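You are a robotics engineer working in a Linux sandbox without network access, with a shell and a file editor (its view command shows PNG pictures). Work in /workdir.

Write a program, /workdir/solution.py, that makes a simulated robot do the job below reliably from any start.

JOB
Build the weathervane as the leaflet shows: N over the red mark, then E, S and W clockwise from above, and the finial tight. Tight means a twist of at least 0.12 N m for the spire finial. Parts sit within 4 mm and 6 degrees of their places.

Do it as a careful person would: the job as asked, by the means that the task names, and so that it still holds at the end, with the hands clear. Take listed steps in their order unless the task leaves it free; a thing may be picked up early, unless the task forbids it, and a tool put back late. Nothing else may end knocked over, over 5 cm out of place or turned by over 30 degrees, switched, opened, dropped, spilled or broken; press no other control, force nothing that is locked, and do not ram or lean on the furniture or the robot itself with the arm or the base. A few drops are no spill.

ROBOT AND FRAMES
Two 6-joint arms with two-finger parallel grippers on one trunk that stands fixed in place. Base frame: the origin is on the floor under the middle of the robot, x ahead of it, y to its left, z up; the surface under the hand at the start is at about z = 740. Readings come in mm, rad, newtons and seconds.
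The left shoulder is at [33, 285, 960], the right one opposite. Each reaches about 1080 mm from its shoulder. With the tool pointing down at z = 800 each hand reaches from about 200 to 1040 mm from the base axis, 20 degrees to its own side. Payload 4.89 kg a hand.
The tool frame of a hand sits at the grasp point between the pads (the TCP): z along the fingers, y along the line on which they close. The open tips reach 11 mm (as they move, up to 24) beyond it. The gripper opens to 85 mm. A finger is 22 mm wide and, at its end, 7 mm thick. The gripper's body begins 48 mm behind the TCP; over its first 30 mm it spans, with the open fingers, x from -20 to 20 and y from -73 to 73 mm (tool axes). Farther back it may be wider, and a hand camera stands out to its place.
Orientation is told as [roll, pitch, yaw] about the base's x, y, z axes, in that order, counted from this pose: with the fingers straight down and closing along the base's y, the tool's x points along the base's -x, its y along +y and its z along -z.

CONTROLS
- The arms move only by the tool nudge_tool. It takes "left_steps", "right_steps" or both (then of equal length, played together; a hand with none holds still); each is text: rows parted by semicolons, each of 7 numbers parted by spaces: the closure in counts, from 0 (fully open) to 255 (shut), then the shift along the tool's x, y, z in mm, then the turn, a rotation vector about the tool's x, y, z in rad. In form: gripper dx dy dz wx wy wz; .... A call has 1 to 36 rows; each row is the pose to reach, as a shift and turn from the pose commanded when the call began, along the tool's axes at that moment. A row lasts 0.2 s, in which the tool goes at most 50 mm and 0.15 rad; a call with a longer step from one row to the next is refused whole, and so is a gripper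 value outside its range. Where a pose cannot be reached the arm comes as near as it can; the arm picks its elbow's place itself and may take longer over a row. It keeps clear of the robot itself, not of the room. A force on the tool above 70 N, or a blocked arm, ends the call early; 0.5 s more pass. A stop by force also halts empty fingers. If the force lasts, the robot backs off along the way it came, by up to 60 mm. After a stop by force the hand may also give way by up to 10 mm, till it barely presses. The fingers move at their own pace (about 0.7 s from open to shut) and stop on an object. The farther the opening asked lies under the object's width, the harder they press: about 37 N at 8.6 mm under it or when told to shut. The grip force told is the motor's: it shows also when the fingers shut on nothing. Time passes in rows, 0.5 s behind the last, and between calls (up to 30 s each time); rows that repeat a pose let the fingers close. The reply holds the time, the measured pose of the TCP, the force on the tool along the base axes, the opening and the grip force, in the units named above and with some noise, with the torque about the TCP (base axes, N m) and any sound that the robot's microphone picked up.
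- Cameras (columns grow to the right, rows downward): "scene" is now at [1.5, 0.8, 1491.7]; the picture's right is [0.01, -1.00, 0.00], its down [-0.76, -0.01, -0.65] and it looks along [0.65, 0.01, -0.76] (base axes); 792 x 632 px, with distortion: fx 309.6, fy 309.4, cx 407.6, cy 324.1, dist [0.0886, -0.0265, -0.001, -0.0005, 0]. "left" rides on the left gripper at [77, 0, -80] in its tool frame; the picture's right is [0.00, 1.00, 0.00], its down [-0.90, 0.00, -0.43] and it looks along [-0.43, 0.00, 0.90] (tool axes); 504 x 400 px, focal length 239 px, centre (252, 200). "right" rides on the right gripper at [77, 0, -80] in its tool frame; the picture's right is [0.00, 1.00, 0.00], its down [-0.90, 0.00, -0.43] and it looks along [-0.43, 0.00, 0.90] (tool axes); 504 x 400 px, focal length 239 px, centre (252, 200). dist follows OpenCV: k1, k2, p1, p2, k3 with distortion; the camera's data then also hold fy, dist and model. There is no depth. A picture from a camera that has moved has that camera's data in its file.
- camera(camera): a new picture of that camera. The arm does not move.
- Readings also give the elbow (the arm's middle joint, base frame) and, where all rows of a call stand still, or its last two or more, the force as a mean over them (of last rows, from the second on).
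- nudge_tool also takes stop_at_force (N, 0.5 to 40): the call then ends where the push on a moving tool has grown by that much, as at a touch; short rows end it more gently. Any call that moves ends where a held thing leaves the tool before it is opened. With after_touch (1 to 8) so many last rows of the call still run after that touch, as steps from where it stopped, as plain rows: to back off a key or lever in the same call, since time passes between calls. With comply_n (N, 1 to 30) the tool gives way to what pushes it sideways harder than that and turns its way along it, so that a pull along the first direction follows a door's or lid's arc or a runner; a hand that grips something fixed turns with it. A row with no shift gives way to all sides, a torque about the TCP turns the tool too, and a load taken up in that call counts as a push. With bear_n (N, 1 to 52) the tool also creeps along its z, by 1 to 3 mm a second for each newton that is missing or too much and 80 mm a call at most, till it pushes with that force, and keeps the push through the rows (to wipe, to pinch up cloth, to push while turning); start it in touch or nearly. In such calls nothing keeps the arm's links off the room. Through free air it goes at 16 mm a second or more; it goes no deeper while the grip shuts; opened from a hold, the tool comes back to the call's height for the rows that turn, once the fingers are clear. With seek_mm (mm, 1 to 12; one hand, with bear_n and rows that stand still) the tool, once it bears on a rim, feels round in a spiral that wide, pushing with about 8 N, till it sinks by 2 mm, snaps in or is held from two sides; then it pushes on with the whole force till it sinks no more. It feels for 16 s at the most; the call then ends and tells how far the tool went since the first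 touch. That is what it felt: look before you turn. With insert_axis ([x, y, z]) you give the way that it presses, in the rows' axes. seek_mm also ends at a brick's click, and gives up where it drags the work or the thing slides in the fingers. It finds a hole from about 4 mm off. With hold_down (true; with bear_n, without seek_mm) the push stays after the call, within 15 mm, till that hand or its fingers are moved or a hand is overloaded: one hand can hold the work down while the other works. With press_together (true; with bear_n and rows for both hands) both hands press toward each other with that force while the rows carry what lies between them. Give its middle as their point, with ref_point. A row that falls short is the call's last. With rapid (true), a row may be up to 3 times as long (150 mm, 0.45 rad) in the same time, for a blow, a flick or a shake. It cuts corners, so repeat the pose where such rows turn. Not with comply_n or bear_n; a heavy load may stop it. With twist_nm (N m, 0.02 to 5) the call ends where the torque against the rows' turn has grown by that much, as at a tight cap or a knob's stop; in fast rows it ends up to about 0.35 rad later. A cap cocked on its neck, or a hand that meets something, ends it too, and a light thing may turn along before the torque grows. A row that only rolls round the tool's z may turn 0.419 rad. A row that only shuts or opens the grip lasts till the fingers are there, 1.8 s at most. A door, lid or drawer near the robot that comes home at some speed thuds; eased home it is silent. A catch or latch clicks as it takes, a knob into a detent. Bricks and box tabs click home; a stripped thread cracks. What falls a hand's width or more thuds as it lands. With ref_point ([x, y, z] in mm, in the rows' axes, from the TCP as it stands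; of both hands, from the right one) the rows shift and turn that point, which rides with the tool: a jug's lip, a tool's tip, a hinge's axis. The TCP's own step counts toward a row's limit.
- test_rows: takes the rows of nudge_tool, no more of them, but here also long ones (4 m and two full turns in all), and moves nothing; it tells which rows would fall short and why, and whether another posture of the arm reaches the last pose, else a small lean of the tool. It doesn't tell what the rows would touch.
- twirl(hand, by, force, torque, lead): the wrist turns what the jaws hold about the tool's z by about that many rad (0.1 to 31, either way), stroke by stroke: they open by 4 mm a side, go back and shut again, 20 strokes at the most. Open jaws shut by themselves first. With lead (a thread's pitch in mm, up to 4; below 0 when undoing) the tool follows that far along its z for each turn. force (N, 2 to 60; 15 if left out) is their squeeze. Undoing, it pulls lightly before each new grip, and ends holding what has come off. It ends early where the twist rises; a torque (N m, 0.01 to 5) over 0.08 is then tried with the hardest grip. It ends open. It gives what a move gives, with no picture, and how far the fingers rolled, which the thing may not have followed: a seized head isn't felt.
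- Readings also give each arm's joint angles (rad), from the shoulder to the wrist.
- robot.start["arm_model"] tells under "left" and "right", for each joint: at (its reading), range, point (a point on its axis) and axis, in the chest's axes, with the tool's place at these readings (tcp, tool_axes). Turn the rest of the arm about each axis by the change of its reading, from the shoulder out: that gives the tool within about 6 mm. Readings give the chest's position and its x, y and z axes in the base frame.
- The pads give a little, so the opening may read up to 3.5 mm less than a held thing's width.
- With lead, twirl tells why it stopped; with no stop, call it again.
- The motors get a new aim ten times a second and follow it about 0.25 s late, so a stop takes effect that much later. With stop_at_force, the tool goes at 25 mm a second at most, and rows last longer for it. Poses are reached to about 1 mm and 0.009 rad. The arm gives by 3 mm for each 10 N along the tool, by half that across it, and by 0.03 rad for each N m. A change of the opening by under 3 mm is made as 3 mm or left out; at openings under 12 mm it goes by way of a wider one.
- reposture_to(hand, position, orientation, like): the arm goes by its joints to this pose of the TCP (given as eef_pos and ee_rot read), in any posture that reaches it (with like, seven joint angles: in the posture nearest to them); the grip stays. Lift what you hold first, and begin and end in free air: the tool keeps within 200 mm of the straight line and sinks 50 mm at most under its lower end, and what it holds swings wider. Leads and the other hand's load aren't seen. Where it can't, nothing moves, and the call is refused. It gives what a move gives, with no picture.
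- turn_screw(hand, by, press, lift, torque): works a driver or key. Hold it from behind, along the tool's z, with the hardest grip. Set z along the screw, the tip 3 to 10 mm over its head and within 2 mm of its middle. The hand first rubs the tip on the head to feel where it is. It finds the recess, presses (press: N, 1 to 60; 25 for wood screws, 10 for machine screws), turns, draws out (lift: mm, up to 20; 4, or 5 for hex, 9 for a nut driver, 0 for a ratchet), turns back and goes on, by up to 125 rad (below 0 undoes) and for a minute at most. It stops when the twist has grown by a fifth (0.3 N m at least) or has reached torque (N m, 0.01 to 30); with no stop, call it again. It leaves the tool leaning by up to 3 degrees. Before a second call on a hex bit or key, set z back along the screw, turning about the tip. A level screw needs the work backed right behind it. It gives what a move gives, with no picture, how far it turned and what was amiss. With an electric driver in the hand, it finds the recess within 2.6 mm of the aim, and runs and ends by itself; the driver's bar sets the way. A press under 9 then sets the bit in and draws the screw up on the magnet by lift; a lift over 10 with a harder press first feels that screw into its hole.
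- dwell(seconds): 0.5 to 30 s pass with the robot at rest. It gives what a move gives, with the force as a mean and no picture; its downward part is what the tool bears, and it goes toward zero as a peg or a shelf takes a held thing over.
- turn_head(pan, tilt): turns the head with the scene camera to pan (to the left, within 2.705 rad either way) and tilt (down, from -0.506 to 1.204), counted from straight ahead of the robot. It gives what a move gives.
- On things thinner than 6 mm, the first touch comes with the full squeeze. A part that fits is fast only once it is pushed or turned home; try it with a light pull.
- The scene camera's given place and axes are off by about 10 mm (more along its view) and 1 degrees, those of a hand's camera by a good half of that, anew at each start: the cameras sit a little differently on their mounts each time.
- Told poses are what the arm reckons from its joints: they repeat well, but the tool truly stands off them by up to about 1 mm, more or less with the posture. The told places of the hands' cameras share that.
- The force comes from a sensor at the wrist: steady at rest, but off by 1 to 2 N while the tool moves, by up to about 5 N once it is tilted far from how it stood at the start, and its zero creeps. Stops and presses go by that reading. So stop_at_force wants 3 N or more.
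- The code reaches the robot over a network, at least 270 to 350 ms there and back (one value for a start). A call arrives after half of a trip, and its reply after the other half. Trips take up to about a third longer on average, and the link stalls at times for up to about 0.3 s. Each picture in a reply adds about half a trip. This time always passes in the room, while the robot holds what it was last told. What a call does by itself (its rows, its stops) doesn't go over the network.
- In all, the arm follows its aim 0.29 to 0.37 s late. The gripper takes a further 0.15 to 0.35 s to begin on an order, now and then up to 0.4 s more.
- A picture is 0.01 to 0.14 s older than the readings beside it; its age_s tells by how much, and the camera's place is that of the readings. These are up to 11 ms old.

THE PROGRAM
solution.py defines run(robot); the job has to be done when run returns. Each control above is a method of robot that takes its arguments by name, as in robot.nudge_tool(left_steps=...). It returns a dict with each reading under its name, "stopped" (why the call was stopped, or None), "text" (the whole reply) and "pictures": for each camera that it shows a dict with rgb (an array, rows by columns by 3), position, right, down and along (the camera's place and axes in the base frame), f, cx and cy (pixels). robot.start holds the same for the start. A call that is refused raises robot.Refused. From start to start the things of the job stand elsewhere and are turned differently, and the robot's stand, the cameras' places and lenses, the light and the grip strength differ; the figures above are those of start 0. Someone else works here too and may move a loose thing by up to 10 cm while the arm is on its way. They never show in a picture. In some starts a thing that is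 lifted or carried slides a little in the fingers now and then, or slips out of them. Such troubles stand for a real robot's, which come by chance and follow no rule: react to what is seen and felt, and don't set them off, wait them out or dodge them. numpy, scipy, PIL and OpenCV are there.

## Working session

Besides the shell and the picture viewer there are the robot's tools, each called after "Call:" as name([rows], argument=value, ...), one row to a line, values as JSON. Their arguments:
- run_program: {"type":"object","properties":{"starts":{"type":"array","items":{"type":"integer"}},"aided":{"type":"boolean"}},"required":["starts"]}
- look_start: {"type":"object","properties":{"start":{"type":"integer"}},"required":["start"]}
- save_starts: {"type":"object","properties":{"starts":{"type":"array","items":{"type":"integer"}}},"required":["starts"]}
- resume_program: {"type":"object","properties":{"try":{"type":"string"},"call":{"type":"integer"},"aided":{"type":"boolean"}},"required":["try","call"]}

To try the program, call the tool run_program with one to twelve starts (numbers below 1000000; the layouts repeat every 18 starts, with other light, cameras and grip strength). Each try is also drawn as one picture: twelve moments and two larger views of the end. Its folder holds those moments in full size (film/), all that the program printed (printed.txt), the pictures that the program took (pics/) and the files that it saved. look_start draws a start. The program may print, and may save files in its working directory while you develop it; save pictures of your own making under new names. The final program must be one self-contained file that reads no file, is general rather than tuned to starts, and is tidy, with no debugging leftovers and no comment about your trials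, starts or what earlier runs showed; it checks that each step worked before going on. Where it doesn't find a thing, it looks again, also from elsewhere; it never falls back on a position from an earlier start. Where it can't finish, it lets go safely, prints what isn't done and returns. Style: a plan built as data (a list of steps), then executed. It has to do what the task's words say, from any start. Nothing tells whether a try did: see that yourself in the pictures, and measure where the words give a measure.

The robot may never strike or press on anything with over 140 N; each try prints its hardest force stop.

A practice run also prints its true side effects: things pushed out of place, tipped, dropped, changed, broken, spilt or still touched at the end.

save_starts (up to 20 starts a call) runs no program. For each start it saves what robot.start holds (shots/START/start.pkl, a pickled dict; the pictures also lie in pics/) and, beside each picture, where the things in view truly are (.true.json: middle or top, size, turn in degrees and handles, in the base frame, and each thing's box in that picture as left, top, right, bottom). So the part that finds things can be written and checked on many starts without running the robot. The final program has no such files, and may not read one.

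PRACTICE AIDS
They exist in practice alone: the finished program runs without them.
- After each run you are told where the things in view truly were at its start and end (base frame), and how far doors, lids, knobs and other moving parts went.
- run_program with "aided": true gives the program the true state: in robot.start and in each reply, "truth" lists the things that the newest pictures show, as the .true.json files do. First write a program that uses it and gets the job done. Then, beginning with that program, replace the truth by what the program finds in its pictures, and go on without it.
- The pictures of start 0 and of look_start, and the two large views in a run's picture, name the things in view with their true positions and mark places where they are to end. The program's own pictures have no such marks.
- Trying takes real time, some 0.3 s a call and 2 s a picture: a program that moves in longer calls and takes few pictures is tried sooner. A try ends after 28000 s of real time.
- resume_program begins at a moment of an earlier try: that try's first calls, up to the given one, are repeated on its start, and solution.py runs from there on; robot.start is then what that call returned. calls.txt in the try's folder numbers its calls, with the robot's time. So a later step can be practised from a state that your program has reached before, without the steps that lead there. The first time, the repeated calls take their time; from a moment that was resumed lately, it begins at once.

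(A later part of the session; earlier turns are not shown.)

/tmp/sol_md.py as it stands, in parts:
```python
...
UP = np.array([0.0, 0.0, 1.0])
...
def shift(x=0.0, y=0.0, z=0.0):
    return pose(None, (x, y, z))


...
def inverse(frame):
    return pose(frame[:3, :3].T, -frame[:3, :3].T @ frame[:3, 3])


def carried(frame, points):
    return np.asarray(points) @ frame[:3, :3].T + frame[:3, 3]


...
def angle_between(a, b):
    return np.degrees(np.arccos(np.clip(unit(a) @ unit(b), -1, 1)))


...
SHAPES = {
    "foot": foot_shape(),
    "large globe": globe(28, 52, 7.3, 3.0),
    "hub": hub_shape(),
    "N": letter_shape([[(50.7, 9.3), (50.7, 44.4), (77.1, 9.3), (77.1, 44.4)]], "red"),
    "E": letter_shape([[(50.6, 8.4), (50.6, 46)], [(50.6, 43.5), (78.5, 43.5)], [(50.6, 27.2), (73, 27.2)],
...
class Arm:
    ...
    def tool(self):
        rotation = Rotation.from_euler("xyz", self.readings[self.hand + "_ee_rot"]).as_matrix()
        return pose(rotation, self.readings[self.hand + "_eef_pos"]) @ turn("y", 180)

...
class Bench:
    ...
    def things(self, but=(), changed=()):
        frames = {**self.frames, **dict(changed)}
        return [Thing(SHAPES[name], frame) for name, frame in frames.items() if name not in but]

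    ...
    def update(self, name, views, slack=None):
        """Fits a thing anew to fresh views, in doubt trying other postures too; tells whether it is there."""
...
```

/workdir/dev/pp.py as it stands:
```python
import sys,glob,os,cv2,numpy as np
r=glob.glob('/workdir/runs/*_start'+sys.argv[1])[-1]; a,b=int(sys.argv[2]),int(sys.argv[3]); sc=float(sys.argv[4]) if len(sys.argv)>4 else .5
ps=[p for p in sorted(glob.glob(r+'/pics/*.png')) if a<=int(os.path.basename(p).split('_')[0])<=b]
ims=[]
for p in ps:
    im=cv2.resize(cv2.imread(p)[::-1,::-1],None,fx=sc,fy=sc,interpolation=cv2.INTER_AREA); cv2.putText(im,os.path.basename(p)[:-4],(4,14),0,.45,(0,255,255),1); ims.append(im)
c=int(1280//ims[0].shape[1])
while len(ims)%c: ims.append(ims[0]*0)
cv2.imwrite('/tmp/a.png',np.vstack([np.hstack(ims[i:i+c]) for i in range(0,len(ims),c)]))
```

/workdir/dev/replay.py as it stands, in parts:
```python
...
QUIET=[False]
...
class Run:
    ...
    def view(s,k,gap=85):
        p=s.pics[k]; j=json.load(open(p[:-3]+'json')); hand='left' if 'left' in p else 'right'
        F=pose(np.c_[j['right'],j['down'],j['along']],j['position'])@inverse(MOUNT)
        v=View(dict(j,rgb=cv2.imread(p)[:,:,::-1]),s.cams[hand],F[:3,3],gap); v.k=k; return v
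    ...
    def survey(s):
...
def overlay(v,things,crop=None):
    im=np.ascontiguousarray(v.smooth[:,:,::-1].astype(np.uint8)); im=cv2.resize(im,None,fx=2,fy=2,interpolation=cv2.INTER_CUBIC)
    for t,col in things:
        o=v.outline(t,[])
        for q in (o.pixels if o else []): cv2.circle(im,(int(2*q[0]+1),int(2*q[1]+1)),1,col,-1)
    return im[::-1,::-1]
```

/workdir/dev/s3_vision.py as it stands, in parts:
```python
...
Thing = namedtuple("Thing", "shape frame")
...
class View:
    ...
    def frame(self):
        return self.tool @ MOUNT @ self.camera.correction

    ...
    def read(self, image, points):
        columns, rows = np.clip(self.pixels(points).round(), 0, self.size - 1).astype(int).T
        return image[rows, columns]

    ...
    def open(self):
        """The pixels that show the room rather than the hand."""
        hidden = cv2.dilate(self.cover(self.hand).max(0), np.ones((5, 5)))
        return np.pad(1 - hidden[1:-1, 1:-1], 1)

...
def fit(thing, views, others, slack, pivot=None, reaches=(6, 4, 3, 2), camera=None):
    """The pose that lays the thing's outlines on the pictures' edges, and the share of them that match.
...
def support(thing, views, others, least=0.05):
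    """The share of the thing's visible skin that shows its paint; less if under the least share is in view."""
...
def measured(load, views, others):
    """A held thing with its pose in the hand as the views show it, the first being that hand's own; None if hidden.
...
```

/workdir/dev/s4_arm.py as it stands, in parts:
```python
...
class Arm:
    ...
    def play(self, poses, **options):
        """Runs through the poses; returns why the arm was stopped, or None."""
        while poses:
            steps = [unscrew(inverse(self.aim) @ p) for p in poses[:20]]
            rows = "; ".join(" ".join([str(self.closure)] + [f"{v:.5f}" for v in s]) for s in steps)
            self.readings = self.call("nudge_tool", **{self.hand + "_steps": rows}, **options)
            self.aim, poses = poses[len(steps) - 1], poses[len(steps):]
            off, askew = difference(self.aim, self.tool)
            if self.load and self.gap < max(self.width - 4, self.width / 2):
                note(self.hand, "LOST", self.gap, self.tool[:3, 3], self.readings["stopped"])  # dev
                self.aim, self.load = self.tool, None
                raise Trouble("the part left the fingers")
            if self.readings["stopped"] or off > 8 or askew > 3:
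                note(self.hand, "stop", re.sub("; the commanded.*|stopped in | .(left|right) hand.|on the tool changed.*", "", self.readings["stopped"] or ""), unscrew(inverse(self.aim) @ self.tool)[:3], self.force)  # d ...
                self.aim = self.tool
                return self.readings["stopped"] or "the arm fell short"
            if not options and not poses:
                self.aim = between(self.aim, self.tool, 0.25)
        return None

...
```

View /tmp/a.png

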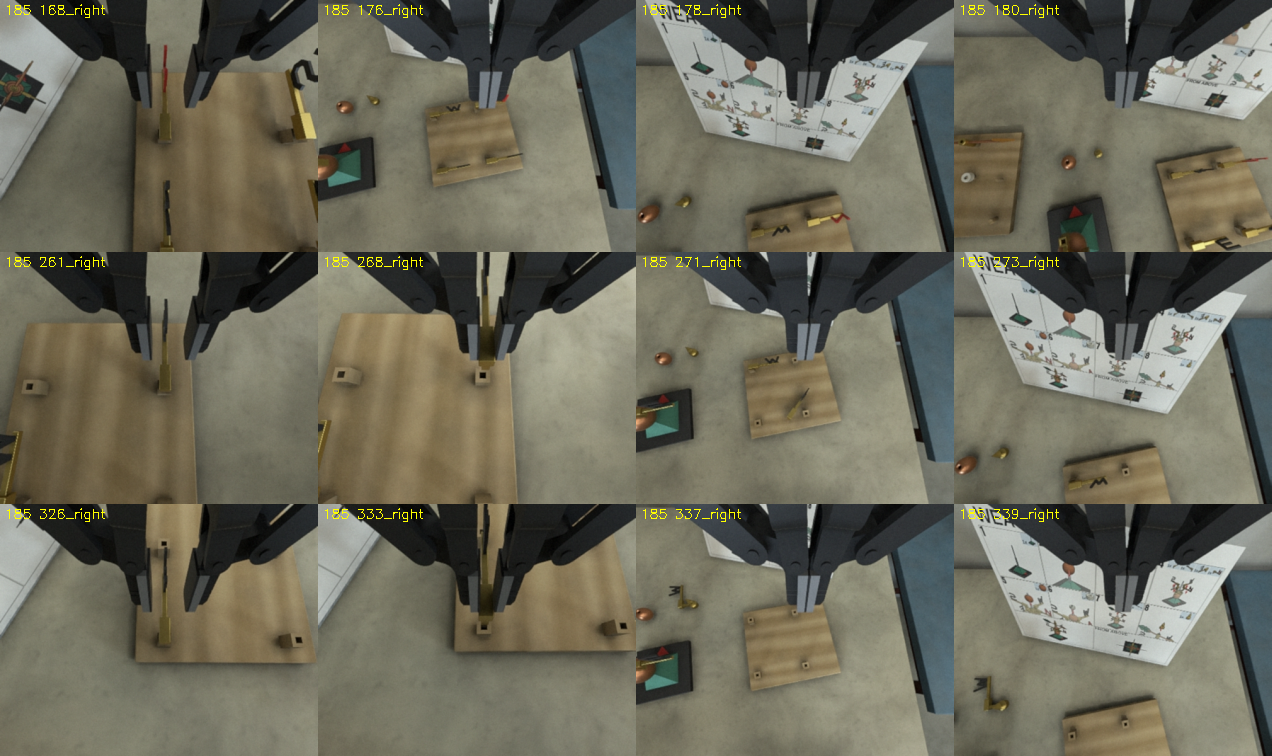

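Call:
run_program(starts=[191,192,193,194,195,196,197,198,199,200,201,202])

```text
start 191: the program ran to its end; ended at 1055 s after 391 calls; force stops 0; side effects: none; picture: runs/049_start191/film.png
truly, at the start (base frame, mm): weathervane foot middle [685.0, -17.0, 850.0], turned -162.0 degrees; large globe middle [749.0, 178.0, 784.0], turned -126.0 degrees; compass hub middle [741.0, 414.0, 762.0], turned -47.0 degrees; small globe middle [840.0, 341.0, 776.0], turned 34.0 degrees; nylon bearing ring middle [829.0, 266.0, 774.0], turned -100.0 degrees; wind arrow middle [915.0, 262.0, 793.0], turned -100.0 degrees; north arm middle [785.0, -375.0, 789.0], turned -91.0 degrees; east arm middle [638.0, -246.0, 789.0], turned -91.0 degrees; south arm middle [636.0, -371.0, 789.0], turned -91.0 degrees; west arm middle [788.0, -251.0, 789.0], turned -91.0 degrees; spire finial middle [915.0, 27.0, 762.0], turned 176.0 degrees; letter board middle [712.0, -306.0, 758.0], turned -91.0 degrees; globe board middle [818.0, 261.0, 766.0], turned -100.0 degrees
truly, at the end (base frame, mm): weathervane foot middle [685.0, -17.0, 850.0], turned -162.0 degrees; large globe middle [686.0, -17.0, 816.0], turned -132.0 degrees; compass hub middle [685.0, -17.0, 855.0], turned -164.0 degrees; small globe middle [686.0, -17.0, 886.0], turned 27.0 degrees; nylon bearing ring middle [685.0, -17.0, 910.0], turned -108.0 degrees; wind arrow middle [690.0, -15.0, 937.0], turned -162.0 degrees; north arm middle [619.0, -36.0, 876.0], turned -164.0 degrees; east arm middle [667.0, 49.0, 876.0], turned 106.0 degrees; south arm middle [752.0, 2.0, 876.0], turned 16.0 degrees; west arm middle [705.0, -85.0, 876.0], turned -74.0 degrees; spire finial middle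 [685.0, -17.0, 972.0], turned -147.0 degrees
The weathervane is built and its finial is tight.

start 192: the program ran to its end; ended at 1041 s after 375 calls; force stops 0; side effects: none; picture: runs/049_start192/film.png
truly, at the start (base frame, mm): weathervane foot middle [689.0, 57.0, 850.0], turned 8.0 degrees; large globe middle [441.0, -24.0, 766.0], turned -150.0 degrees; compass hub middle [415.0, 266.0, 753.0], turned -139.0 degrees; small globe middle [497.0, 486.0, 776.0], turned 45.0 degrees; nylon bearing ring middle [592.0, 402.0, 774.0], turned -96.0 degrees; wind arrow middle [677.0, 404.0, 793.0], turned -96.0 degrees; north arm middle [728.0, -261.0, 789.0], turned -80.0 degrees; east arm middle [559.0, -163.0, 789.0], turned -80.0 degrees; south arm middle [581.0, -287.0, 789.0], turned -80.0 degrees; west arm middle [707.0, -139.0, 789.0], turned -80.0 degrees; spire finial middle [571.0, 236.0, 762.0], turned -119.0 degrees; letter board middle [643.0, -208.0, 758.0], turned -80.0 degrees; weathervane leaflet middle [912.0, -206.0, 873.0], turned -97.0 degrees; globe board middle [581.0, 396.0, 766.0], turned -96.0 degrees
truly, at the end (base frame, mm): weathervane foot middle [689.0, 57.0, 850.0], turned 8.0 degrees; large globe middle [689.0, 57.0, 816.0], turned -121.0 degrees; compass hub middle [689.0, 57.0, 855.0], turned -173.0 degrees; small globe middle [689.0, 57.0, 886.0], turned 40.0 degrees; nylon bearing ring middle [689.0, 57.0, 910.0], turned -123.0 degrees; wind arrow middle [684.0, 56.0, 937.0], turned 8.0 degrees; north arm middle [757.0, 65.0, 876.0], turned 7.0 degrees; east arm middle [697.0, -11.0, 876.0], turned -83.0 degrees; south arm middle [620.0, 48.0, 876.0], turned -173.0 degrees; west arm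 middle [680.0, 127.0, 876.0], turned 97.0 degrees; spire finial middle [689.0, 57.0, 972.0], turned -142.0 degrees
The weathervane is built and its finial is tight.

start 193: the program ran to its end; ended at 1042 s after 371 calls; force stops 0; side effects: none; picture: runs/049_start193/film.png
truly, at the start (base frame, mm): weathervane foot middle [462.0, -49.0, 850.0], turned 2.0 degrees; large globe middle [783.0, -76.0, 766.0], turned 71.0 degrees; compass hub middle [743.0, 90.0, 767.0], turned -107.0 degrees; small globe middle [669.0, -17.0, 758.0], turned -88.0 degrees; nylon bearing ring middle [770.0, 211.0, 774.0], turned -106.0 degrees; wind arrow middle [855.0, 197.0, 793.0], turned -106.0 degrees; north arm middle [712.0, -450.0, 789.0], turned -93.0 degrees; east arm middle [568.0, -317.0, 789.0], turned -93.0 degrees; south arm middle [562.0, -442.0, 789.0], turned -93.0 degrees; west arm middle [718.0, -326.0, 789.0], turned -93.0 degrees; spire finial middle [578.0, -123.0, 762.0], turned -89.0 degrees; letter board middle [640.0, -379.0, 758.0], turned -93.0 degrees; globe board middle [759.0, 206.0, 766.0], turned -106.0 degrees; weathervane leaflet middle [909.0, -385.0, 873.0], turned -96.0 degrees
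truly, at the end (base frame, mm): weathervane foot middle [462.0, -49.0, 850.0], turned 2.0 degrees; large globe middle [463.0, -49.0, 816.0], turned 78.0 degrees; compass hub middle [463.0, -49.0, 855.0], turned -180.0 degrees; small globe middle [463.0, -49.0, 886.0], turned -132.0 degrees; nylon bearing ring middle [463.0, -49.0, 910.0], turned -161.0 degrees; wind arrow middle [457.0, -49.0, 937.0], turned 2.0 degrees; north arm middle [532.0, -49.0, 876.0], turned 0.0 degrees; east arm middle [463.0, -118.0, 876.0], turned -90.0 degrees; south arm middle [393.0, -50.0, 876.0], turned -180.0 degrees; west arm middle [462.0, 21.0, 876.0], turned 90.0 degrees; spire finial middle [462.0, -49.0, 972.0], turned -126.0 degrees
The weathervane is built and its finial is tight.

start 194: the program ran to its end; ended at 697 s after 404 calls; force stops 0; side effects: wv big is still touched; picture: runs/049_start194/film.png
truly, at the start (base frame, mm): weathervane foot middle [718.0, -81.0, 850.0], turned -75.0 degrees; large globe middle [571.0, -48.0, 766.0], turned 56.0 degrees; compass hub middle [569.0, 345.0, 765.0], turned 10.0 degrees; small globe middle [920.0, 180.0, 758.0], turned 157.0 degrees; nylon bearing ring middle [722.0, 278.0, 774.0], turned -71.0 degrees; wind arrow middle [798.0, 316.0, 793.0], turned -71.0 degrees; north arm middle [713.0, -367.0, 789.0], turned -56.0 degrees; east arm middle [518.0, -345.0, 789.0], turned -56.0 degrees; south arm middle [588.0, -450.0, 789.0], turned -56.0 degrees; west arm middle [644.0, -264.0, 789.0], turned -56.0 degrees; spire finial middle [665.0, 93.0, 762.0], turned -47.0 degrees; globe board middle [715.0, 268.0, 766.0], turned -71.0 degrees; letter board middle [613.0, -352.0, 758.0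], turned -56.0 degrees; weathervane leaflet middle [983.0, -390.0, 873.0], turned -90.0 degrees
truly, at the end (base frame, mm): weathervane foot middle [718.0, -81.0, 850.0], turned -75.0 degrees; large globe middle [434.0, -461.0, 1164.0], turned 39.0 degrees; compass hub middle [569.0, 345.0, 765.0], turned 10.0 degrees; small globe middle [920.0, 180.0, 758.0], turned 157.0 degrees; nylon bearing ring middle [722.0, 278.0, 774.0], turned -71.0 degrees; wind arrow middle [798.0, 316.0, 793.0], turned -71.0 degrees; north arm middle [713.0, -367.0, 789.0], turned -56.0 degrees; east arm middle [518.0, -345.0, 789.0], turned -56.0 degrees; south arm middle [588.0, -450.0, 789.0], turned -56.0 degrees; west arm middle [644.0, -264.0, 789.0], turned -56.0 degrees; spire finial middle [665.0, 93.0, 762.0], turned -47.0 degrees
Stopped because the large globe could not be fitted. Not fitted: large globe, hub, N, E, S, W, small globe, ring, arrow, finial.

start 195: the program ran to its end; ended at 1085 s after 404 calls; force stops 0; side effects: none; picture: runs/049_start195/film.png
truly, at the start (base frame, mm): weathervane foot middle [655.0, 97.0, 850.0], turned 180.0 degrees; large globe middle [518.0, 42.0, 766.0], turned -14.0 degrees; compass hub middle [590.0, 350.0, 753.0], turned -118.0 degrees; small globe middle [751.0, -47.0, 758.0], turned -142.0 degrees; nylon bearing ring middle [772.0, 338.0, 774.0], turned -102.0 degrees; wind arrow middle [857.0, 330.0, 793.0], turned -102.0 degrees; north arm middle [775.0, -362.0, 789.0], turned -106.0 degrees; east arm middle [665.0, -200.0, 789.0], turned -106.0 degrees; south arm middle [630.0, -320.0, 789.0], turned -106.0 degrees; west arm middle [809.0, -243.0, 789.0], turned -106.0 degrees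; spire finial middle [647.0, -41.0, 762.0], turned 56.0 degrees; globe board middle [760.0, 333.0, 766.0], turned -102.0 degrees; letter board middle [721.0, -276.0, 758.0], turned -106.0 degrees
truly, at the end (base frame, mm): weathervane foot middle [655.0, 97.0, 850.0], turned 180.0 degrees; large globe middle [655.0, 97.0, 816.0], turned 18.0 degrees; compass hub middle [655.0, 97.0, 855.0], turned -92.0 degrees; small globe middle [655.0, 97.0, 886.0], turned -31.0 degrees; nylon bearing ring middle [655.0, 97.0, 910.0], turned -130.0 degrees; wind arrow middle [660.0, 97.0, 937.0], turned 179.0 degrees; north arm middle [586.0, 99.0, 876.0], turned 178.0 degrees; east arm middle [657.0, 166.0, 876.0], turned 88.0 degrees; south arm middle [724.0, 95.0, 876.0], turned -2.0 degrees; west arm middle [653.0, 27.0, 876.0], turned -92.0 degrees; spire finial middle [655.0, 97.0, 972.0], turned 39.0 degrees
Fitting the small globe: the small globe has moved
The weathervane is built and its finial is tight.

start 196: the program ran to its end; ended at 961 s after 362 calls; force stops 0; side effects: none; picture: runs/049_start196/film.png
truly, at the start (base frame, mm): weathervane foot middle [552.0, 130.0, 850.0], turned -44.0 degrees; large globe middle [961.0, 156.0, 766.0], turned -167.0 degrees; compass hub middle [689.0, 358.0, 771.0], turned -130.0 degrees; small globe middle [704.0, 82.0, 758.0], turned 80.0 degrees; nylon bearing ring middle [810.0, 387.0, 774.0], turned -84.0 degrees; wind arrow middle [893.0, 406.0, 793.0], turned -84.0 degrees; north arm middle [848.0, -198.0, 789.0], turned -87.0 degrees; east arm middle [693.0, -79.0, 789.0], turned -87.0 degrees; south arm middle [698.0, -205.0, 789.0], turned -87.0 degrees; west arm middle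 [843.0, -74.0, 789.0], turned -87.0 degrees; spire finial middle [684.0, -369.0, 762.0], turned 49.0 degrees; letter board middle [770.0, -134.0, 758.0], turned -87.0 degrees; globe board middle [801.0, 379.0, 766.0], turned -84.0 degrees
truly, at the end (base frame, mm): weathervane foot middle [552.0, 130.0, 850.0], turned -44.0 degrees; large globe middle [552.0, 130.0, 816.0], turned 167.0 degrees; compass hub middle [552.0, 130.0, 855.0], turned -45.0 degrees; small globe middle [552.0, 130.0, 886.0], turned -166.0 degrees; nylon bearing ring middle [552.0, 130.0, 910.0], turned -97.0 degrees; wind arrow middle [548.0, 133.0, 937.0], turned -44.0 degrees; north arm middle [601.0, 81.0, 876.0], turned -45.0 degrees; east arm middle [504.0, 81.0, 876.0], turned -135.0 degrees; south arm middle [503.0, 178.0, 876.0], turned 135.0 degrees; west arm middle [602.0, 180.0, 876.0], turned 45.0 degrees; spire finial middle [552.0, 130.0, 972.0], turned 81.0 degrees
The weathervane is built and its finial is tight.

start 197: the program ran to its end; ended at 986 s after 361 calls; force stops 0; side effects: none; picture: runs/049_start197/film.png
truly, at the start (base frame, mm): weathervane foot middle [846.0, 30.0, 850.0], turned 97.0 degrees; large globe middle [738.0, 336.0, 784.0], turned 118.0 degrees; compass hub middle [476.0, 77.0, 753.0], turned -162.0 degrees; small globe middle [650.0, 367.0, 758.0], turned 47.0 degrees; nylon bearing ring middle [776.0, 282.0, 774.0], turned -73.0 degrees; wind arrow middle [855.0, 316.0, 793.0], turned -73.0 degrees; north arm middle [681.0, -238.0, 789.0], turned -57.0 degrees; east arm middle [487.0, -215.0, 789.0], turned -57.0 degrees; south arm middle [555.0, -320.0, 789.0], turned -57.0 degrees; west arm middle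 [613.0, -134.0, 789.0], turned -57.0 degrees; spire finial middle [574.0, 37.0, 762.0], turned -92.0 degrees; letter board middle [581.0, -223.0, 758.0], turned -57.0 degrees; globe board middle [769.0, 272.0, 766.0], turned -73.0 degrees
truly, at the end (base frame, mm): weathervane foot middle [846.0, 30.0, 850.0], turned 97.0 degrees; large globe middle [846.0, 30.0, 816.0], turned 104.0 degrees; compass hub middle [846.0, 30.0, 855.0], turned -84.0 degrees; small globe middle [846.0, 30.0, 886.0], turned 87.0 degrees; nylon bearing ring middle [846.0, 30.0, 910.0], turned -94.0 degrees; wind arrow middle [847.0, 24.0, 937.0], turned 97.0 degrees; north arm middle [839.0, 99.0, 876.0], turned 96.0 degrees; east arm middle [914.0, 36.0, 876.0], turned 6.0 degrees; south arm middle [853.0, -39.0, 876.0], turned -84.0 degrees; west arm middle [776.0, 23.0, 876.0], turned -174.0 degrees; spire finial middle [846.0, 30.0, 972.0], turned -94.0 degrees
The weathervane is built and its finial is tight.

start 198: the program ran to its end; ended at 1069 s after 386 calls; force stops 0; side effects: none; picture: runs/049_start198/film.png
truly, at the start (base frame, mm): weathervane foot middle [608.0, -30.0, 850.0], turned -50.0 degrees; large globe middle [814.0, 239.0, 766.0], turned -83.0 degrees; compass hub middle [504.0, 379.0, 761.0], turned 37.0 degrees; small globe middle [457.0, 152.0, 776.0], turned 139.0 degrees; nylon bearing ring middle [578.0, 242.0, 774.0], turned -95.0 degrees; wind arrow middle [663.0, 245.0, 793.0], turned -95.0 degrees; north arm middle [569.0, -443.0, 789.0], turned -108.0 degrees; east arm middle [465.0, -277.0, 789.0], turned -108.0 degrees; south arm middle [426.0, -397.0, 789.0], turned -108.0 degrees; west arm middle [607.0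, -325.0, 789.0], turned -108.0 degrees; spire finial middle [744.0, -50.0, 762.0], turned -118.0 degrees; letter board middle [518.0, -356.0, 758.0], turned -108.0 degrees; globe board middle [567.0, 235.0, 766.0], turned -95.0 degrees; weathervane leaflet middle [797.0, -422.0, 873.0], turned -90.0 degrees
truly, at the end (base frame, mm): weathervane foot middle [608.0, -30.0, 850.0], turned -50.0 degrees; large globe middle [608.0, -30.0, 816.0], turned -163.0 degrees; compass hub middle [608.0, -30.0, 855.0], turned -141.0 degrees; small globe middle [608.0, -29.0, 886.0], turned 103.0 degrees; nylon bearing ring middle [608.0, -30.0, 910.0], turned -101.0 degrees; wind arrow middle [605.0, -26.0, 937.0], turned -49.0 degrees; north arm middle [652.0, -83.0, 876.0], turned -51.0 degrees; east arm middle [555.0, -73.0, 876.0], turned -141.0 degrees; south arm middle [564.0, 24.0, 876.0], turned 129.0 degrees; west arm middle [663.0, 15.0, 876.0], turned 39.0 degrees; spire finial middle [608.0, -30.0, 972.0], turned 8.0 degrees; letter board middle [518.0, -356.0, 758.0], turned -108.0 degrees
The weathervane is built and its finial is tight.

start 199: the program ran to its end; ended at 1095 s after 389 calls; force stops 0; side effects: none; picture: runs/049_start199/film.png
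truly, at the start (base frame, mm): weathervane foot middle [557.0, -97.0, 850.0], turned 180.0 degrees; large globe middle [528.0, 195.0, 767.0], turned 35.0 degrees; compass hub middle [664.0, 364.0, 767.0], turned 81.0 degrees; small globe middle [636.0, 79.0, 758.0], turned 71.0 degrees; nylon bearing ring middle [698.0, 253.0, 774.0], turned -97.0 degrees; wind arrow middle [784.0, 252.0, 793.0], turned -97.0 degrees; north arm middle [708.0, -411.0, 789.0], turned -92.0 degrees; east arm middle [564.0, -280.0, 789.0], turned -92.0 degrees; south arm middle [558.0, -405.0, 789.0], turned -92.0 degrees; west arm middle [713.0, -288.0, 789.0], turned -92.0 degrees; spire finial middle [708.0, 43.0, 762.0], turned 33.0 degrees; letter board middle [636.0, -341.0, 758.0], turned -92.0 degrees; globe board middle [687.0, 246.0, 766.0], turned -97.0 degrees; weathervane leaflet middle [896.0, -252.0, 873.0], turned -88.0 degrees
truly, at the end (base frame, mm): weathervane foot middle [558.0, -97.0, 850.0], turned 180.0 degrees; large globe middle [558.0, -97.0, 816.0], turned 20.0 degrees; compass hub middle [558.0, -96.0, 855.0], turned 0.0 degrees; small globe middle [558.0, -97.0, 886.0], turned 46.0 degrees; nylon bearing ring middle [558.0, -96.0, 910.0], turned -145.0 degrees; wind arrow middle [563.0, -97.0, 937.0], turned 180.0 degrees; north arm middle [488.0, -96.0, 876.0], turned 180.0 degrees; east arm middle [558.0, -28.0, 876.0], turned 90.0 degrees; south arm middle [627.0, -97.0, 876.0], turned 0.0 degrees; west arm middle [557.0, -167.0, 876.0], turned -90.0 degrees; spire finial middle [558.0, -97.0, 972.0], turned 13.0 degrees
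Fitting the S: the part left the fingers
The weathervane is built and its finial is tight.

start 200: the program ran to its end; ended at 1077 s after 393 calls; force stops 0; side effects: none; picture: runs/049_start200/film.png
truly, at the start (base frame, mm): weathervane foot middle [821.0, 35.0, 850.0], turned -152.0 degrees; large globe middle [524.0, 49.0, 766.0], turned -110.0 degrees; compass hub middle [837.0, 228.0, 762.0], turned -95.0 degrees; small globe middle [862.0, 326.0, 758.0], turned -102.0 degrees; nylon bearing ring middle [691.0, 292.0, 774.0], turned -95.0 degrees; wind arrow middle [776.0, 295.0, 793.0], turned -95.0 degrees; north arm middle [692.0, -345.0, 789.0], turned -73.0 degrees; east arm middle [512.0, -267.0, 789.0], turned -73.0 degrees; south arm middle [548.0, -388.0, 789.0], turned -73.0 degrees; west arm middle [656.0, -226.0, 789.0], turned -73.0 degrees; spire finial middle [632.0, -21.0, 762.0], turned 126.0 degrees; globe board middle [680.0, 285.0, 766.0], turned -95.0 degrees; letter board middle [601.0, -302.0, 758.0], turned -73.0 degrees; weathervane leaflet middle [938.0, -379.0, 873.0], turned -91.0 degrees
truly, at the end (base frame, mm): weathervane foot middle [821.0, 35.0, 850.0], turned -152.0 degrees; large globe middle [821.0, 35.0, 816.0], turned -76.0 degrees; compass hub middle [822.0, 35.0, 855.0], turned -152.0 degrees; small globe middle [822.0, 35.0, 886.0], turned -122.0 degrees; nylon bearing ring middle [821.0, 35.0, 910.0], turned -128.0 degrees; wind arrow middle [826.0, 37.0, 937.0], turned -152.0 degrees; north arm middle [761.0, 2.0, 876.0], turned -152.0 degrees; east arm middle [789.0, 96.0, 876.0], turned 118.0 degrees; south arm middle [883.0, 68.0, 876.0], turned 28.0 degrees; west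 arm middle [855.0, -27.0, 876.0], turned -62.0 degrees; spire finial middle [821.0, 35.0, 972.0], turned -15.0 degrees
Fitting the large globe: the part left the fingers
Fitting the large globe: the left arm was stopped on its way: stopped in row 3 (left hand): the held thing left the tool; the commanded pose is now the measured one
The weathervane is built and its finial is tight.

start 201: the program ran to its end; ended at 1059 s after 400 calls; force stops 0; side effects: none; picture: runs/049_start201/film.png
truly, at the start (base frame, mm): weathervane foot middle [835.0, 34.0, 850.0], turned -29.0 degrees; large globe middle [623.0, 202.0, 766.0], turned -61.0 degrees; compass hub middle [786.0, 405.0, 771.0], turned -73.0 degrees; small globe middle [976.0, 107.0, 758.0], turned 31.0 degrees; nylon bearing ring middle [896.0, 366.0, 774.0], turned -83.0 degrees; wind arrow middle [979.0, 387.0, 793.0], turned -83.0 degrees; north arm middle [883.0, -293.0, 789.0], turned -92.0 degrees; east arm middle [737.0, -162.0, 789.0], turned -92.0 degrees; south arm middle [733.0, -288.0, 789.0], turned -92.0 degrees; west arm middle [887.0, -170.0, 789.0], turned -92.0 degrees; spire finial middle [731.0, 210.0, 762.0], turned -107.0 degrees; letter board middle [810.0, -223.0, 758.0], turned -92.0 degrees; globe board middle [887.0, 358.0, 766.0], turned -83.0 degrees
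truly, at the end (base frame, mm): weathervane foot middle [835.0, 34.0, 850.0], turned -29.0 degrees; large globe middle [836.0, 33.0, 816.0], turned -95.0 degrees; compass hub middle [835.0, 33.0, 855.0], turned -120.0 degrees; small globe middle [836.0, 33.0, 886.0], turned 122.0 degrees; nylon bearing ring middle [835.0, 33.0, 910.0], turned -94.0 degrees; wind arrow middle [831.0, 36.0, 937.0], turned -29.0 degrees; north arm middle [895.0, -1.0, 876.0], turned -30.0 degrees; east arm middle [801.0, -26.0, 876.0], turned -120.0 degrees; south arm middle [776.0, 68.0, 876.0], turned 150.0 degrees; west arm middle [871.0, 94.0, 876.0], turned 60.0 degrees; spire finial middle [835.0, 34.0, 972.0], turned -118.0 degrees
Fitting the S: the part left the fingers
The weathervane is built and its finial is tight.

start 202: the program ran to its end; ended at 1422 s after 520 calls; force stops 0; side effects: none; picture: runs/049_start202/film.png
truly, at the start (base frame, mm): weathervane foot middle [587.0, 67.0, 850.0], turned -55.0 degrees; large globe middle [641.0, 254.0, 784.0], turned 118.0 degrees; compass hub middle [793.0, 126.0, 753.0], turned -159.0 degrees; small globe middle [864.0, 372.0, 758.0], turned 26.0 degrees; nylon bearing ring middle [720.0, 331.0, 774.0], turned -98.0 degrees; wind arrow middle [806.0, 330.0, 793.0], turned -98.0 degrees; north arm middle [655.0, -371.0, 789.0], turned -120.0 degrees; east arm middle [588.0, -187.0, 789.0], turned -120.0 degrees; south arm middle [525.0, -296.0, 789.0], turned -120.0 degrees; west arm middle [717.0, -264.0, 789.0], turned -120.0 degrees; spire finial middle [447.0, 142.0, 762.0], turned 118.0 degrees; globe board middle [709.0, 325.0, 766.0], turned -98.0 degrees; letter board middle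 [623.0, -275.0, 758.0], turned -120.0 degrees
truly, at the end (base frame, mm): weathervane foot middle [587.0, 67.0, 850.0], turned -55.0 degrees; large globe middle [587.0, 67.0, 816.0], turned 88.0 degrees; compass hub middle [587.0, 67.0, 855.0], turned -145.0 degrees; small globe middle [587.0, 67.0, 886.0], turned -39.0 degrees; nylon bearing ring middle [587.0, 67.0, 910.0], turned -136.0 degrees; wind arrow middle [584.0, 71.0, 937.0], turned -56.0 degrees; north arm middle [626.0, 10.0, 876.0], turned -55.0 degrees; east arm middle [530.0, 28.0, 876.0], turned -145.0 degrees; south arm middle [547.0, 124.0, 876.0], turned 125.0 degrees; west arm middle [645.0, 107.0, 876.0], turned 35.0 degrees; spire finial middle [587.0, 67.0, 972.0], turned 139.0 degrees
Fitting the arrow: the part left the fingers
Fitting the arrow: the arrow could not be gripped
Fitting the arrow: the arrow could not be gripped
Fitting the arrow: the part left the fingers
The weathervane is built and its finial is tight.
```

```bash
cd /workdir/runs; ls 049_start194/pics | grep -v json | sed 's/.png//; s/_left/l/; s/_right/r/' | tr '\n' ' '; echo; sed -n '48,110p' 049_start194/calls.txt | sed 's/nudge_tool/n/; s/camera/c/' | tr '\n' ';'; cat ../dev/replay.py | head -40; cd ../dev; python pp.py 194 52 112 0.5
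```

```text
000l 000r 000_scene 003l 006l 008l 012r 015r 017r 020r 022r 025r 027r 030r 032r 036l 039l 041l 044l 046l 049l 055r 057r 061r 070r 072r 078r 080r 083l 086r 092r 094r 100r 102r 108r 110r 113l 116r 122r 124r 130r 132r 139r 141r 148r 150r 157r 159r 166r 168r 175r 177r 183r 186r 192r 194r 201r 203r 210r 212r 218r 220r 227r 229r 236r 238r 244r 246r 253r 255r 261r 264r 270r 272r 278r 281r 287r 289r 295r 298r 304r 306r 312r 315r 321r 323r 329r 331r 338r 340r 346r 348r 355r 357r 363r 365r 372r 374r 380r 382r 388r 390r 397r 399r 405r 407r 414r 416r 422r 424r 430r 432r 439r 441r 447r 
48 122.3 s c;49 123.9 s dwell;50 127.3 s n;51 129.7 s n;52 131.0 s n;53 133.9 s n;54 135.2 s dwell;55 135.6 s c;56 139.6 s n;57 139.9 s c;58 141.6 s dwell;59 143.1 s n;60 144.6 s n;61 145.9 s dwell;62 146.3 s c;63 149.3 s n;64 149.6 s c;65 153.7 s n;66 154.0 s c;67 158.4 s n;68 161.1 s n;69 161.4 s c;70 163.1 s dwell;71 164.5 s n;72 166.0 s n;73 167.3 s dwell;74 167.7 s c;75 169.7 s n;76 170.0 s c;77 171.7 s dwell;78 173.3 s n;79 174.7 s n;80 176.0 s dwell;81 176.4 s c;82 178.5 s n;83 178.8 s c;84 180.5 s dwell;85 181.9 s n;86 183.4 s n;87 184.7 s dwell;88 185.1 s c;89 188.1 s n;90 188.4 s c;91 192.5 s n;92 192.8 s c;93 197.2 s n;94 199.8 s n;95 200.1 s c;96 201.8 s dwell;97 203.4 s n;98 204.9 s n;99 206.2 s dwell;100 206.5 s c;101 208.6 s n;102 208.9 s c;103 210.6 s dwell;104 212.2 s n;105 213.6 s n;106 214.9 s dwell;107 215.2 s c;108 221.5 s n;109 221.8 s c;110 223.6 s dwell;"""Replays the pictures of a final-build run through the vision code (no motion)."""
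import glob,json,os,sys,pickle
D='/workdir/dev/'
exec('\n'.join(open(f).read() for f in sorted(glob.glob(D+'s[1-9]_*.py'))))
np.set_printoptions(precision=2,suppress=True,linewidth=200)
DEV={}
QUIET=[False]
def note(*a):
    if not QUIET[0]: print('   ',*['%.2f'%x if isinstance(x,(float,np.floating)) else x for x in a])
def against(n,f): return '%s@%s yaw %.0f tilt %.0f'%(n,f[:3,3].round(),heading(f[:3,0]),angle_between(f[:3,2],UP))
class Run:
    def __init__(s,run):
        s.dir=glob.glob(f'/workdir/runs/{run}')[0]
        s.pics={int(os.path.basename(p).split('_')[0]):p for p in glob.glob(s.dir+'/pics/*.png') if not os.path.basename(p).startswith('000')}
        s.order=sorted(s.pics); s.cams={h:Camera() for h in SIDE}
    def view(s,k,gap=85):
        p=s.pics[k]; j=json.load(open(p[:-3]+'json')); hand='left' if 'left' in p else 'right'
        F=pose(np.c_[j['right'],j['down'],j['along']],j['position'])@inverse(MOUNT)
        v=View(dict(j,rgb=cv2.imread(p)[:,:,::-1]),s.cams[hand],F[:3,3],gap); v.k=k; return v
    def views(s,a,b,gap=85,gaps={}): 
        return [s.view(k,gaps.get('left' if 'left' in s.pics[k] else 'right',gap)) for k in s.order if a<=k<=b]
    def survey(s):
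        cache='/tmp/survey_%s.pkl'%os.path.basename(s.dir)
        if os.path.exists(cache):
            d,cams=pickle.load(open(cache,'rb')); b=Bench(); b.__dict__.update(d)
            for h in cams: s.cams[h].__dict__.update(cams[h])
            return b
        b=Bench(); V=[s.view(k) for k in s.order[:18]]; views=V[:6]
        for c in s.cams.values(): c.balance([v for v in views if v.camera is c])
        b.find_edges(views)
        for n in ('foot','leaflet'): b.find([n],views,least=.05)
        for close in (V[6:12],V[12:18]):
            c=close[0].camera; own=close+[v for v in views if v.camera is c]
            foot,m=fit(Thing(SHAPES['foot'],b.frames['foot']),own,[],(15,15,.5,.01,.01,5),reaches=(16,12,8,6,4,3,2,2),camera=c)
            b.enter('foot',foot); views=views+close[::3]
        b.find(['leaflet'],views)
        for names in KINDS: b.find(names,views)
        pickle.dump((b.__dict__,{h:c.__dict__ for h,c in s.cams.items()}),open(cache,'wb'))
        return b
def mount(b,k):
```

View /tmp/a.png

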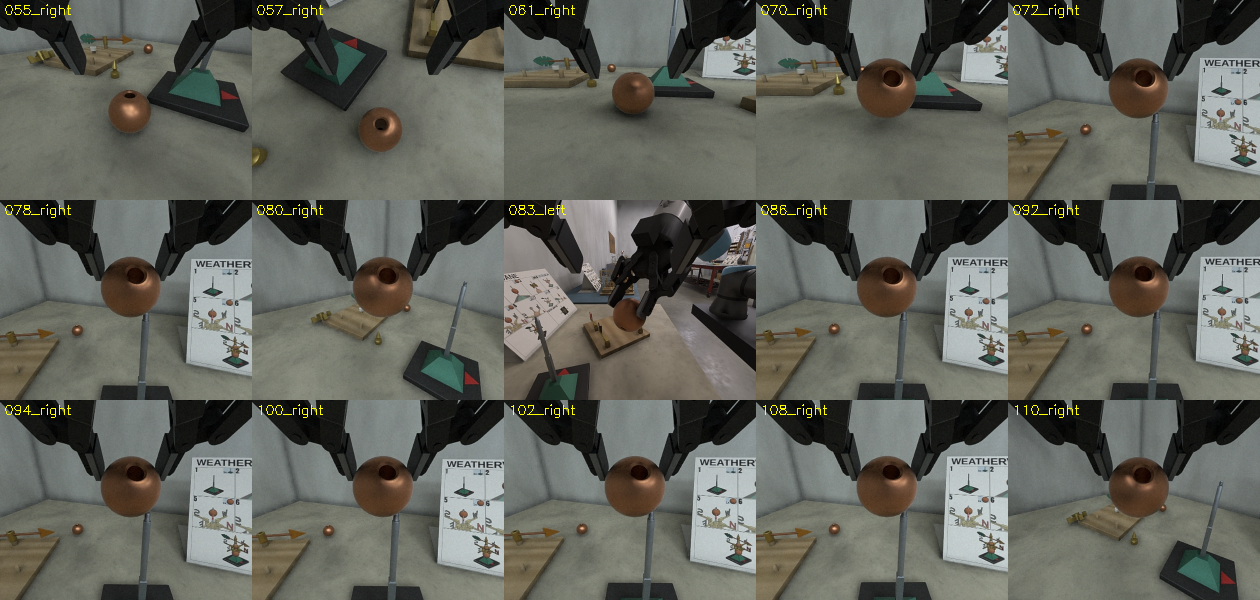

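```bash
cd /workdir/dev; python - <<'E'
import cv2,glob,numpy as np
r='/workdir/runs/049_start194/pics/'
def im(n): return cv2.imread(glob.glob(r+'%03d_*.png'%n)[0])[::-1,::-1]
a=[cv2.resize(im(n)[y:y+160,x:x+160],None,fx=2,fy=2,interpolation=cv2.INTER_CUBIC) for n,x,y in ((55,175,140),(57,175,180),(61,175,110),(70,175,95))]
b=[cv2.resize(im(n),(320,254),interpolation=cv2.INTER_AREA) for n in (130,132,139,141,148,150,439,441)]
cv2.imwrite('/tmp/a.png',np.vstack([np.hstack(a),np.hstack(b[:4]),np.hstack(b[4:])]))
E
cat > /tmp/r194.py <<'E'
exec(open('/workdir/dev/replay.py').read().split('if __name__')[0])
R=Run('049_start194')
for k in (55,57,61,70,72,130,132,139,141,148,150,439,441,447):
    v=R.view(k); print(k,v.tool[:3,3].round(1),'slant %.0f'%angle_between(-v.tool[:3,2],UP))
E
python /tmp/r194.py; sed -n '110,135p' ../runs/049_start194/calls.txt | sed 's/nudge_tool/n/; s/camera/c/' | tr '\n' ';'
```

```text
55 [560.4 -57.4 838. ] slant 30
57 [602.1 -78.9 842.6] slant 0
61 [531.7 -61.9 810.2] slant 44
70 [567.  -48.3 817.2] slant 44
72 [ 716.8  -61.7 1010. ] slant 44
130 [ 717.8  -66.  1009.7] slant 45
132 [469.4  56.9 799.8] slant 44
139 [475.7  38.  794.1] slant 44
141 [469.9  56.1 802.9] slant 44
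148 [476.2  37.9 793.8] slant 44
150 [470.4  57.1 801.9] slant 44
439 [477.2  36.5 795.1] slant 44
441 [469.2  56.2 803.2] slant 44
447 [476.3  38.1 794.4] slant 44
110 223.6 s dwell;111 225.6 s n;112 227.0 s n;113 228.3 s n;114 229.7 s dwell;115 230.2 s c;116 234.3 s n;117 234.6 s c;118 236.3 s dwell;119 238.4 s n;120 239.7 s n;121 241.1 s n;122 242.4 s dwell;123 242.7 s c;124 246.8 s n;125 247.3 s c;126 249.0 s dwell;127 251.1 s n;128 252.4 s n;129 253.8 s n;130 255.1 s dwell;131 255.4 s c;132 259.6 s n;133 259.9 s c;134 261.7 s dwell;135 263.8 s n;
```

View /tmp/a.png

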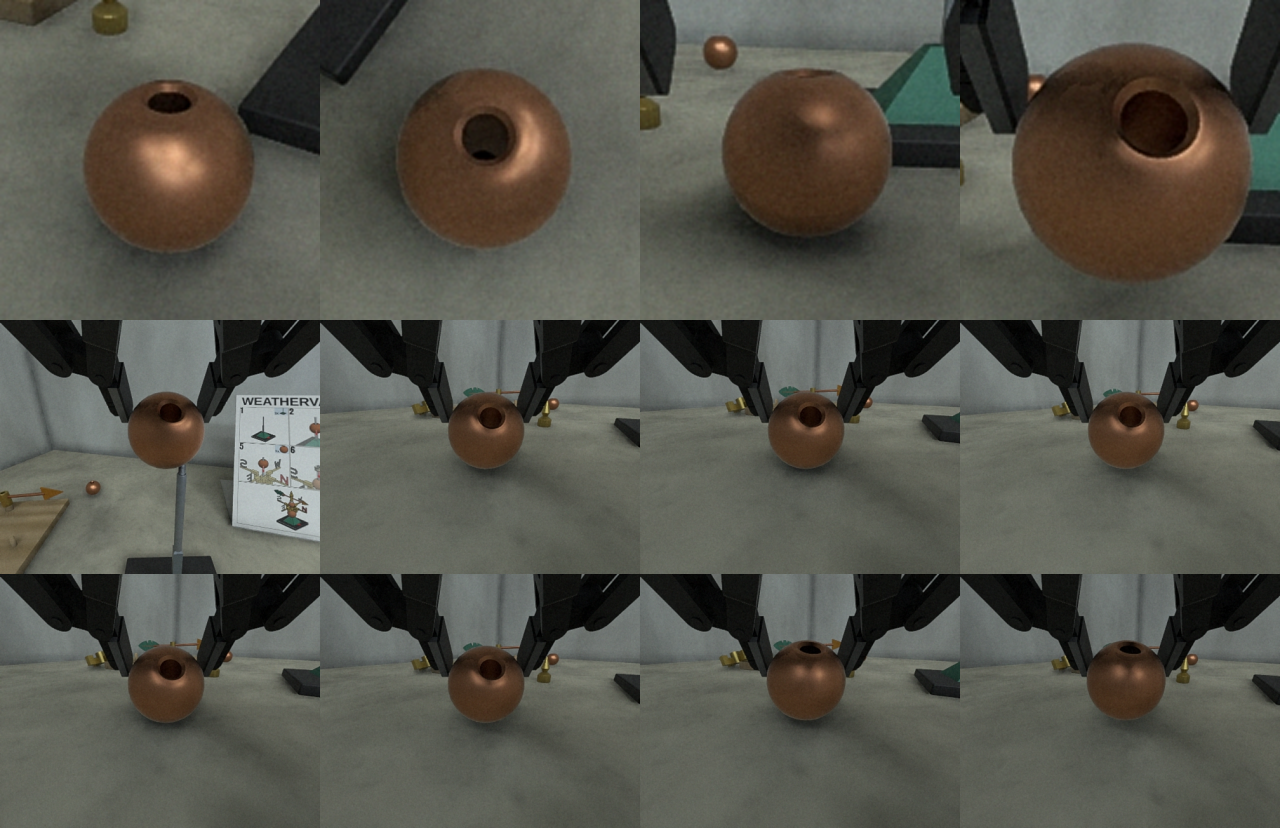

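```bash
cd /workdir/dev; sed -n '/^def measured/,$p' s3_vision.py; sed -n '/^def fit(/,/^def /p' s3_vision.py; sed -n '40,80p' replay.py; grep -n "^PADS" -B1 -A1 s*.py
```

```text
def measured(load, views, others):
    """A held thing with its pose in the hand as the views show it, the first being that hand's own; None if hidden.

    It can slide and turn between the pads. One view cannot tell how far off it is, so with only one a slide is
    taken to have gone downwards.
    """
    (shape, held), tool = load, views[0].tool
    shown, whole = (exposure(Thing(shape, tool @ held), views[0], hiding).sum() for hiding in (others, []))
    if shown < 0.6 * whole:
        note("load hidden")  # dev
        return None
    pads = tool @ PADS @ turn("y", np.degrees(np.arctan2(-tool[2, 0], -tool[2, 2])))
    sideways = 0.7 if len(views) == 1 else 5
    swing = 1 if any(shape is SHAPES[name] for name in GLOBES) else 3

    def refined(start):
        pivot = pose(pads[:3, :3], carried(start, shape.middle))
        frame, matched = fit(Thing(shape, start), views, others, (sideways, 0.3, 3, 0.3, swing, 0.3), pivot,
                             (10, 6, 4, 3, 2))
        slide = unscrew(inverse(pads) @ frame @ inverse(tool @ held) @ pads)
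        unlikely = abs(slide[0]) / sideways / 40 + abs(slide[2]) / 400 + abs(slide[4]) / swing / 3
        return matched * support(Thing(shape, frame), views, others) - unlikely, frame

    merit, frame = refined(tool @ held)
    note("load", len(views), merit, unscrew(inverse(pads) @ frame @ inverse(tool @ held) @ pads) * [1, 1, 1, 57, 57, 57])  # dev
    slides = np.array([shift(x, 0, z) @ turn("y", angle)
                       for angle in range(-60, 61, 5) for x in range(-12, 13, 3) for z in range(-9, 19, 2)])
    starts = pads @ slides @ inverse(pads) @ tool @ held
    order = np.argsort(-scores(shape, starts, [(view, view.evidence(others)) for view in views]))
    for start in starts[np.r_[order[slides[order, 0, 3] == 0][:4:2], order[:9:3]]]:
        better, other = refined(start)
        if better > max(1.15 * merit, 0.35) and np.dot(difference(other, frame), (2, 1)) > 5:
            merit, frame = better, other
            note("  slid", merit, unscrew(inverse(pads) @ frame @ inverse(tool @ held) @ pads) * [1, 1, 1, 57, 57, 57])  # dev
    return Thing(shape, inverse(tool) @ frame)
def fit(thing, views, others, slack, pivot=None, reaches=(6, 4, 3, 2), camera=None):
    """The pose that lays the thing's outlines on the pictures' edges, and the share of them that match.

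    slack holds the expected shifts and turns along the pivot's axes. A given camera is calibrated too,
    on the thing and on its own hand's pads.
    Blur may shift all edges outwards or inwards, which is fitted along with the pose.
    """
    shape, frame = thing
    pivot = frame @ shift(*shape.middle) if pivot is None else pivot
    stiffness = 1 / np.r_[slack[:3], np.radians(slack[3:]), 8, 8, 8, 0.012, 0.012, 0.012, 0.5] ** 2
    moved, matched = np.zeros(6), 0.0
    for reach in reaches:
        lines = [(view, view.outline(Thing(shape, frame), others), frame) for view in views]
        if not any(line for _, line, _ in lines):
            return frame, 0.0
        rows = []
        for view, line, base in lines + [(view, view.pads(), view.tool) for view in views if view.camera is camera]:
            if line:
                local = carried(inverse(view.frame) @ base, line.points)
                pull = np.c_[line.normals, -(line.normals * local[:, :2]).sum(1) / local[:, 2]]
                pull *= view.focal / local[:, 2:]
                to_pivot = inverse(pivot @ screw(moved)) @ view.frame
                along = pull @ to_pivot[:3, :3].T * (base is frame)
                mount = -np.c_[pull, np.cross(local, pull)] * (view.camera is camera)
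                rows.append(np.c_[along, np.cross(carried(to_pivot, local), along), mount, np.ones(len(local)),
                                  np.transpose(view.edges(line, reach))])
        slopes, offsets, clarity = np.split(np.vstack(rows), (13, 14), axis=1)
        offsets, clarity = offsets[:, 0], clarity[:, 0]
        so_far = np.r_[moved, unscrew(camera.correction) if camera else np.zeros(6), 0]
        step = np.zeros(13)
        for scale in reach / np.array([2, 2, 3, 4, 4, 4]):
            weights = 0.25 * clarity / (1 + ((offsets - slopes @ step) / scale) ** 2)
            step = np.linalg.solve(slopes.T @ (slopes * weights[:, None]) + np.diag(stiffness),
                                   slopes.T @ (weights * offsets) - stiffness * so_far)
        moved = unscrew(screw(moved) @ screw(step[:6]))
        frame = screw(unscrew(pivot @ screw(moved) @ inverse(pivot) @ thing.frame))
        if camera:
            camera.correction = camera.correction @ screw(step[6:12])
        matched = np.mean(clarity * (abs(offsets - slopes @ step) < 1.2))
    return frame, matched


def exposure(thing, view, others):
def mount(b,k):
    for st in PLAN[:k]: b.enter(st.part,b.frames[st.on]@st.place); b.mounted.append(st.part)
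def overlay(v,things,crop=None):
    im=np.ascontiguousarray(v.smooth[:,:,::-1].astype(np.uint8)); im=cv2.resize(im,None,fx=2,fy=2,interpolation=cv2.INTER_CUBIC)
    for t,col in things:
        o=v.outline(t,[])
        for q in (o.pixels if o else []): cv2.circle(im,(int(2*q[0]+1),int(2*q[1]+1)),1,col,-1)
    return im[::-1,::-1]
s3_vision.py-3-MOUNT = shift(77, 0, -80.4) @ turn("y", -25.49) @ turn("z", 90)
s3_vision.py:4:PADS = shift(z=10)
s3_vision.py-5-Thing = namedtuple("Thing", "shape frame")
```

```bash
cd /workdir/dev; cat > /tmp/r194.py <<'E'
exec(open('/workdir/dev/replay.py').read())
R=Run('049_start194'); QUIET[0]=True; b=R.survey(); QUIET[0]=False
n='large globe'; S=SHAPES[n]
V=[R.view(55),R.view(57)]; b.update(n,V); f=b.frames.pop(n); print(f[:3,3], S.middle)
v61=R.view(61,70); tool=v61.tool@shift(z=55)
held=inverse(tool)@f; print('held centre',carried(held,S.middle))
ims=[]
for k in (70,72,132,441):
    v=R.view(k,55.5); print(k)
    L=measured(Thing(S,held),[v],b.things())
    print('  centre',carried(L.frame,S.middle), 'axis',L.frame[:3,2], 'was',held[:3,2])
    # free fit
    best=None
    for x in range(-20,21,5):
      for z in range(-10,30,5):
        st=v.tool@shift(x,0,z)@held
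        fr,m=fit(Thing(S,st),[v],b.things(),(10,3,10,.1,.1,.1),None,(10,6,4,3,2))
        m*=support(Thing(S,fr),[v],b.things())
        if best is None or m>best[0]: best=(m,fr)
    print('  free',best[0],carried(inverse(v.tool)@best[1],S.middle))
    ims.append(overlay(v,[(Thing(S,v.tool@held),(0,0,255)),(Thing(S,v.tool@L.frame),(0,255,255)),(Thing(S,best[1]),(0,255,0))])[130:530,340:660])
cv2.imwrite('/tmp/a.png',np.hstack(ims))
E
python /tmp/r194.py
```

```text
    update 2 0.81 [2.2  0.71] large globe@[572. -46. 740.] yaw 173 tilt 2
[571.62 -46.99 740.  ] [ 0.  0. 26.]
held centre [ 0.23 -0.08  6.42]
70
    load 1 0.02 [ 0.   -0.   -0.54 -0.    0.    0.  ]
  centre [-0.14 -0.09  6.04] axis [-0.7  -0.   -0.72] was [-0.7  -0.   -0.72]
  free 0.6897510877161647 [17.76 -0.07 19.99]
72
    load 1 0.02 [ 0.    0.02  0.05 -0.   -0.    0.  ]
  centre [ 0.26 -0.06  6.45] axis [-0.7  -0.   -0.72] was [-0.7  -0.   -0.72]
  free 0.6754760833103937 [17.44 -0.01 20.77]
132
    load 1 0.02 [ 0.02 -0.02  0.74  0.   -0.    0.  ]
  centre [ 0.76 -0.1   6.94] axis [-0.7  -0.   -0.72] was [-0.7  -0.   -0.72]
  free 0.7540373588835256 [16.43 -0.4  19.9 ]
441
    load 1 0.02 [-0.01  0.    1.27  0.    0.    0.  ]
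  centre [ 1.11 -0.08  7.35] axis [-0.7  -0.   -0.72] was [-0.7  -0.   -0.72]
  free 0.7397164881770031 [15.96 -0.27 15.03]
```

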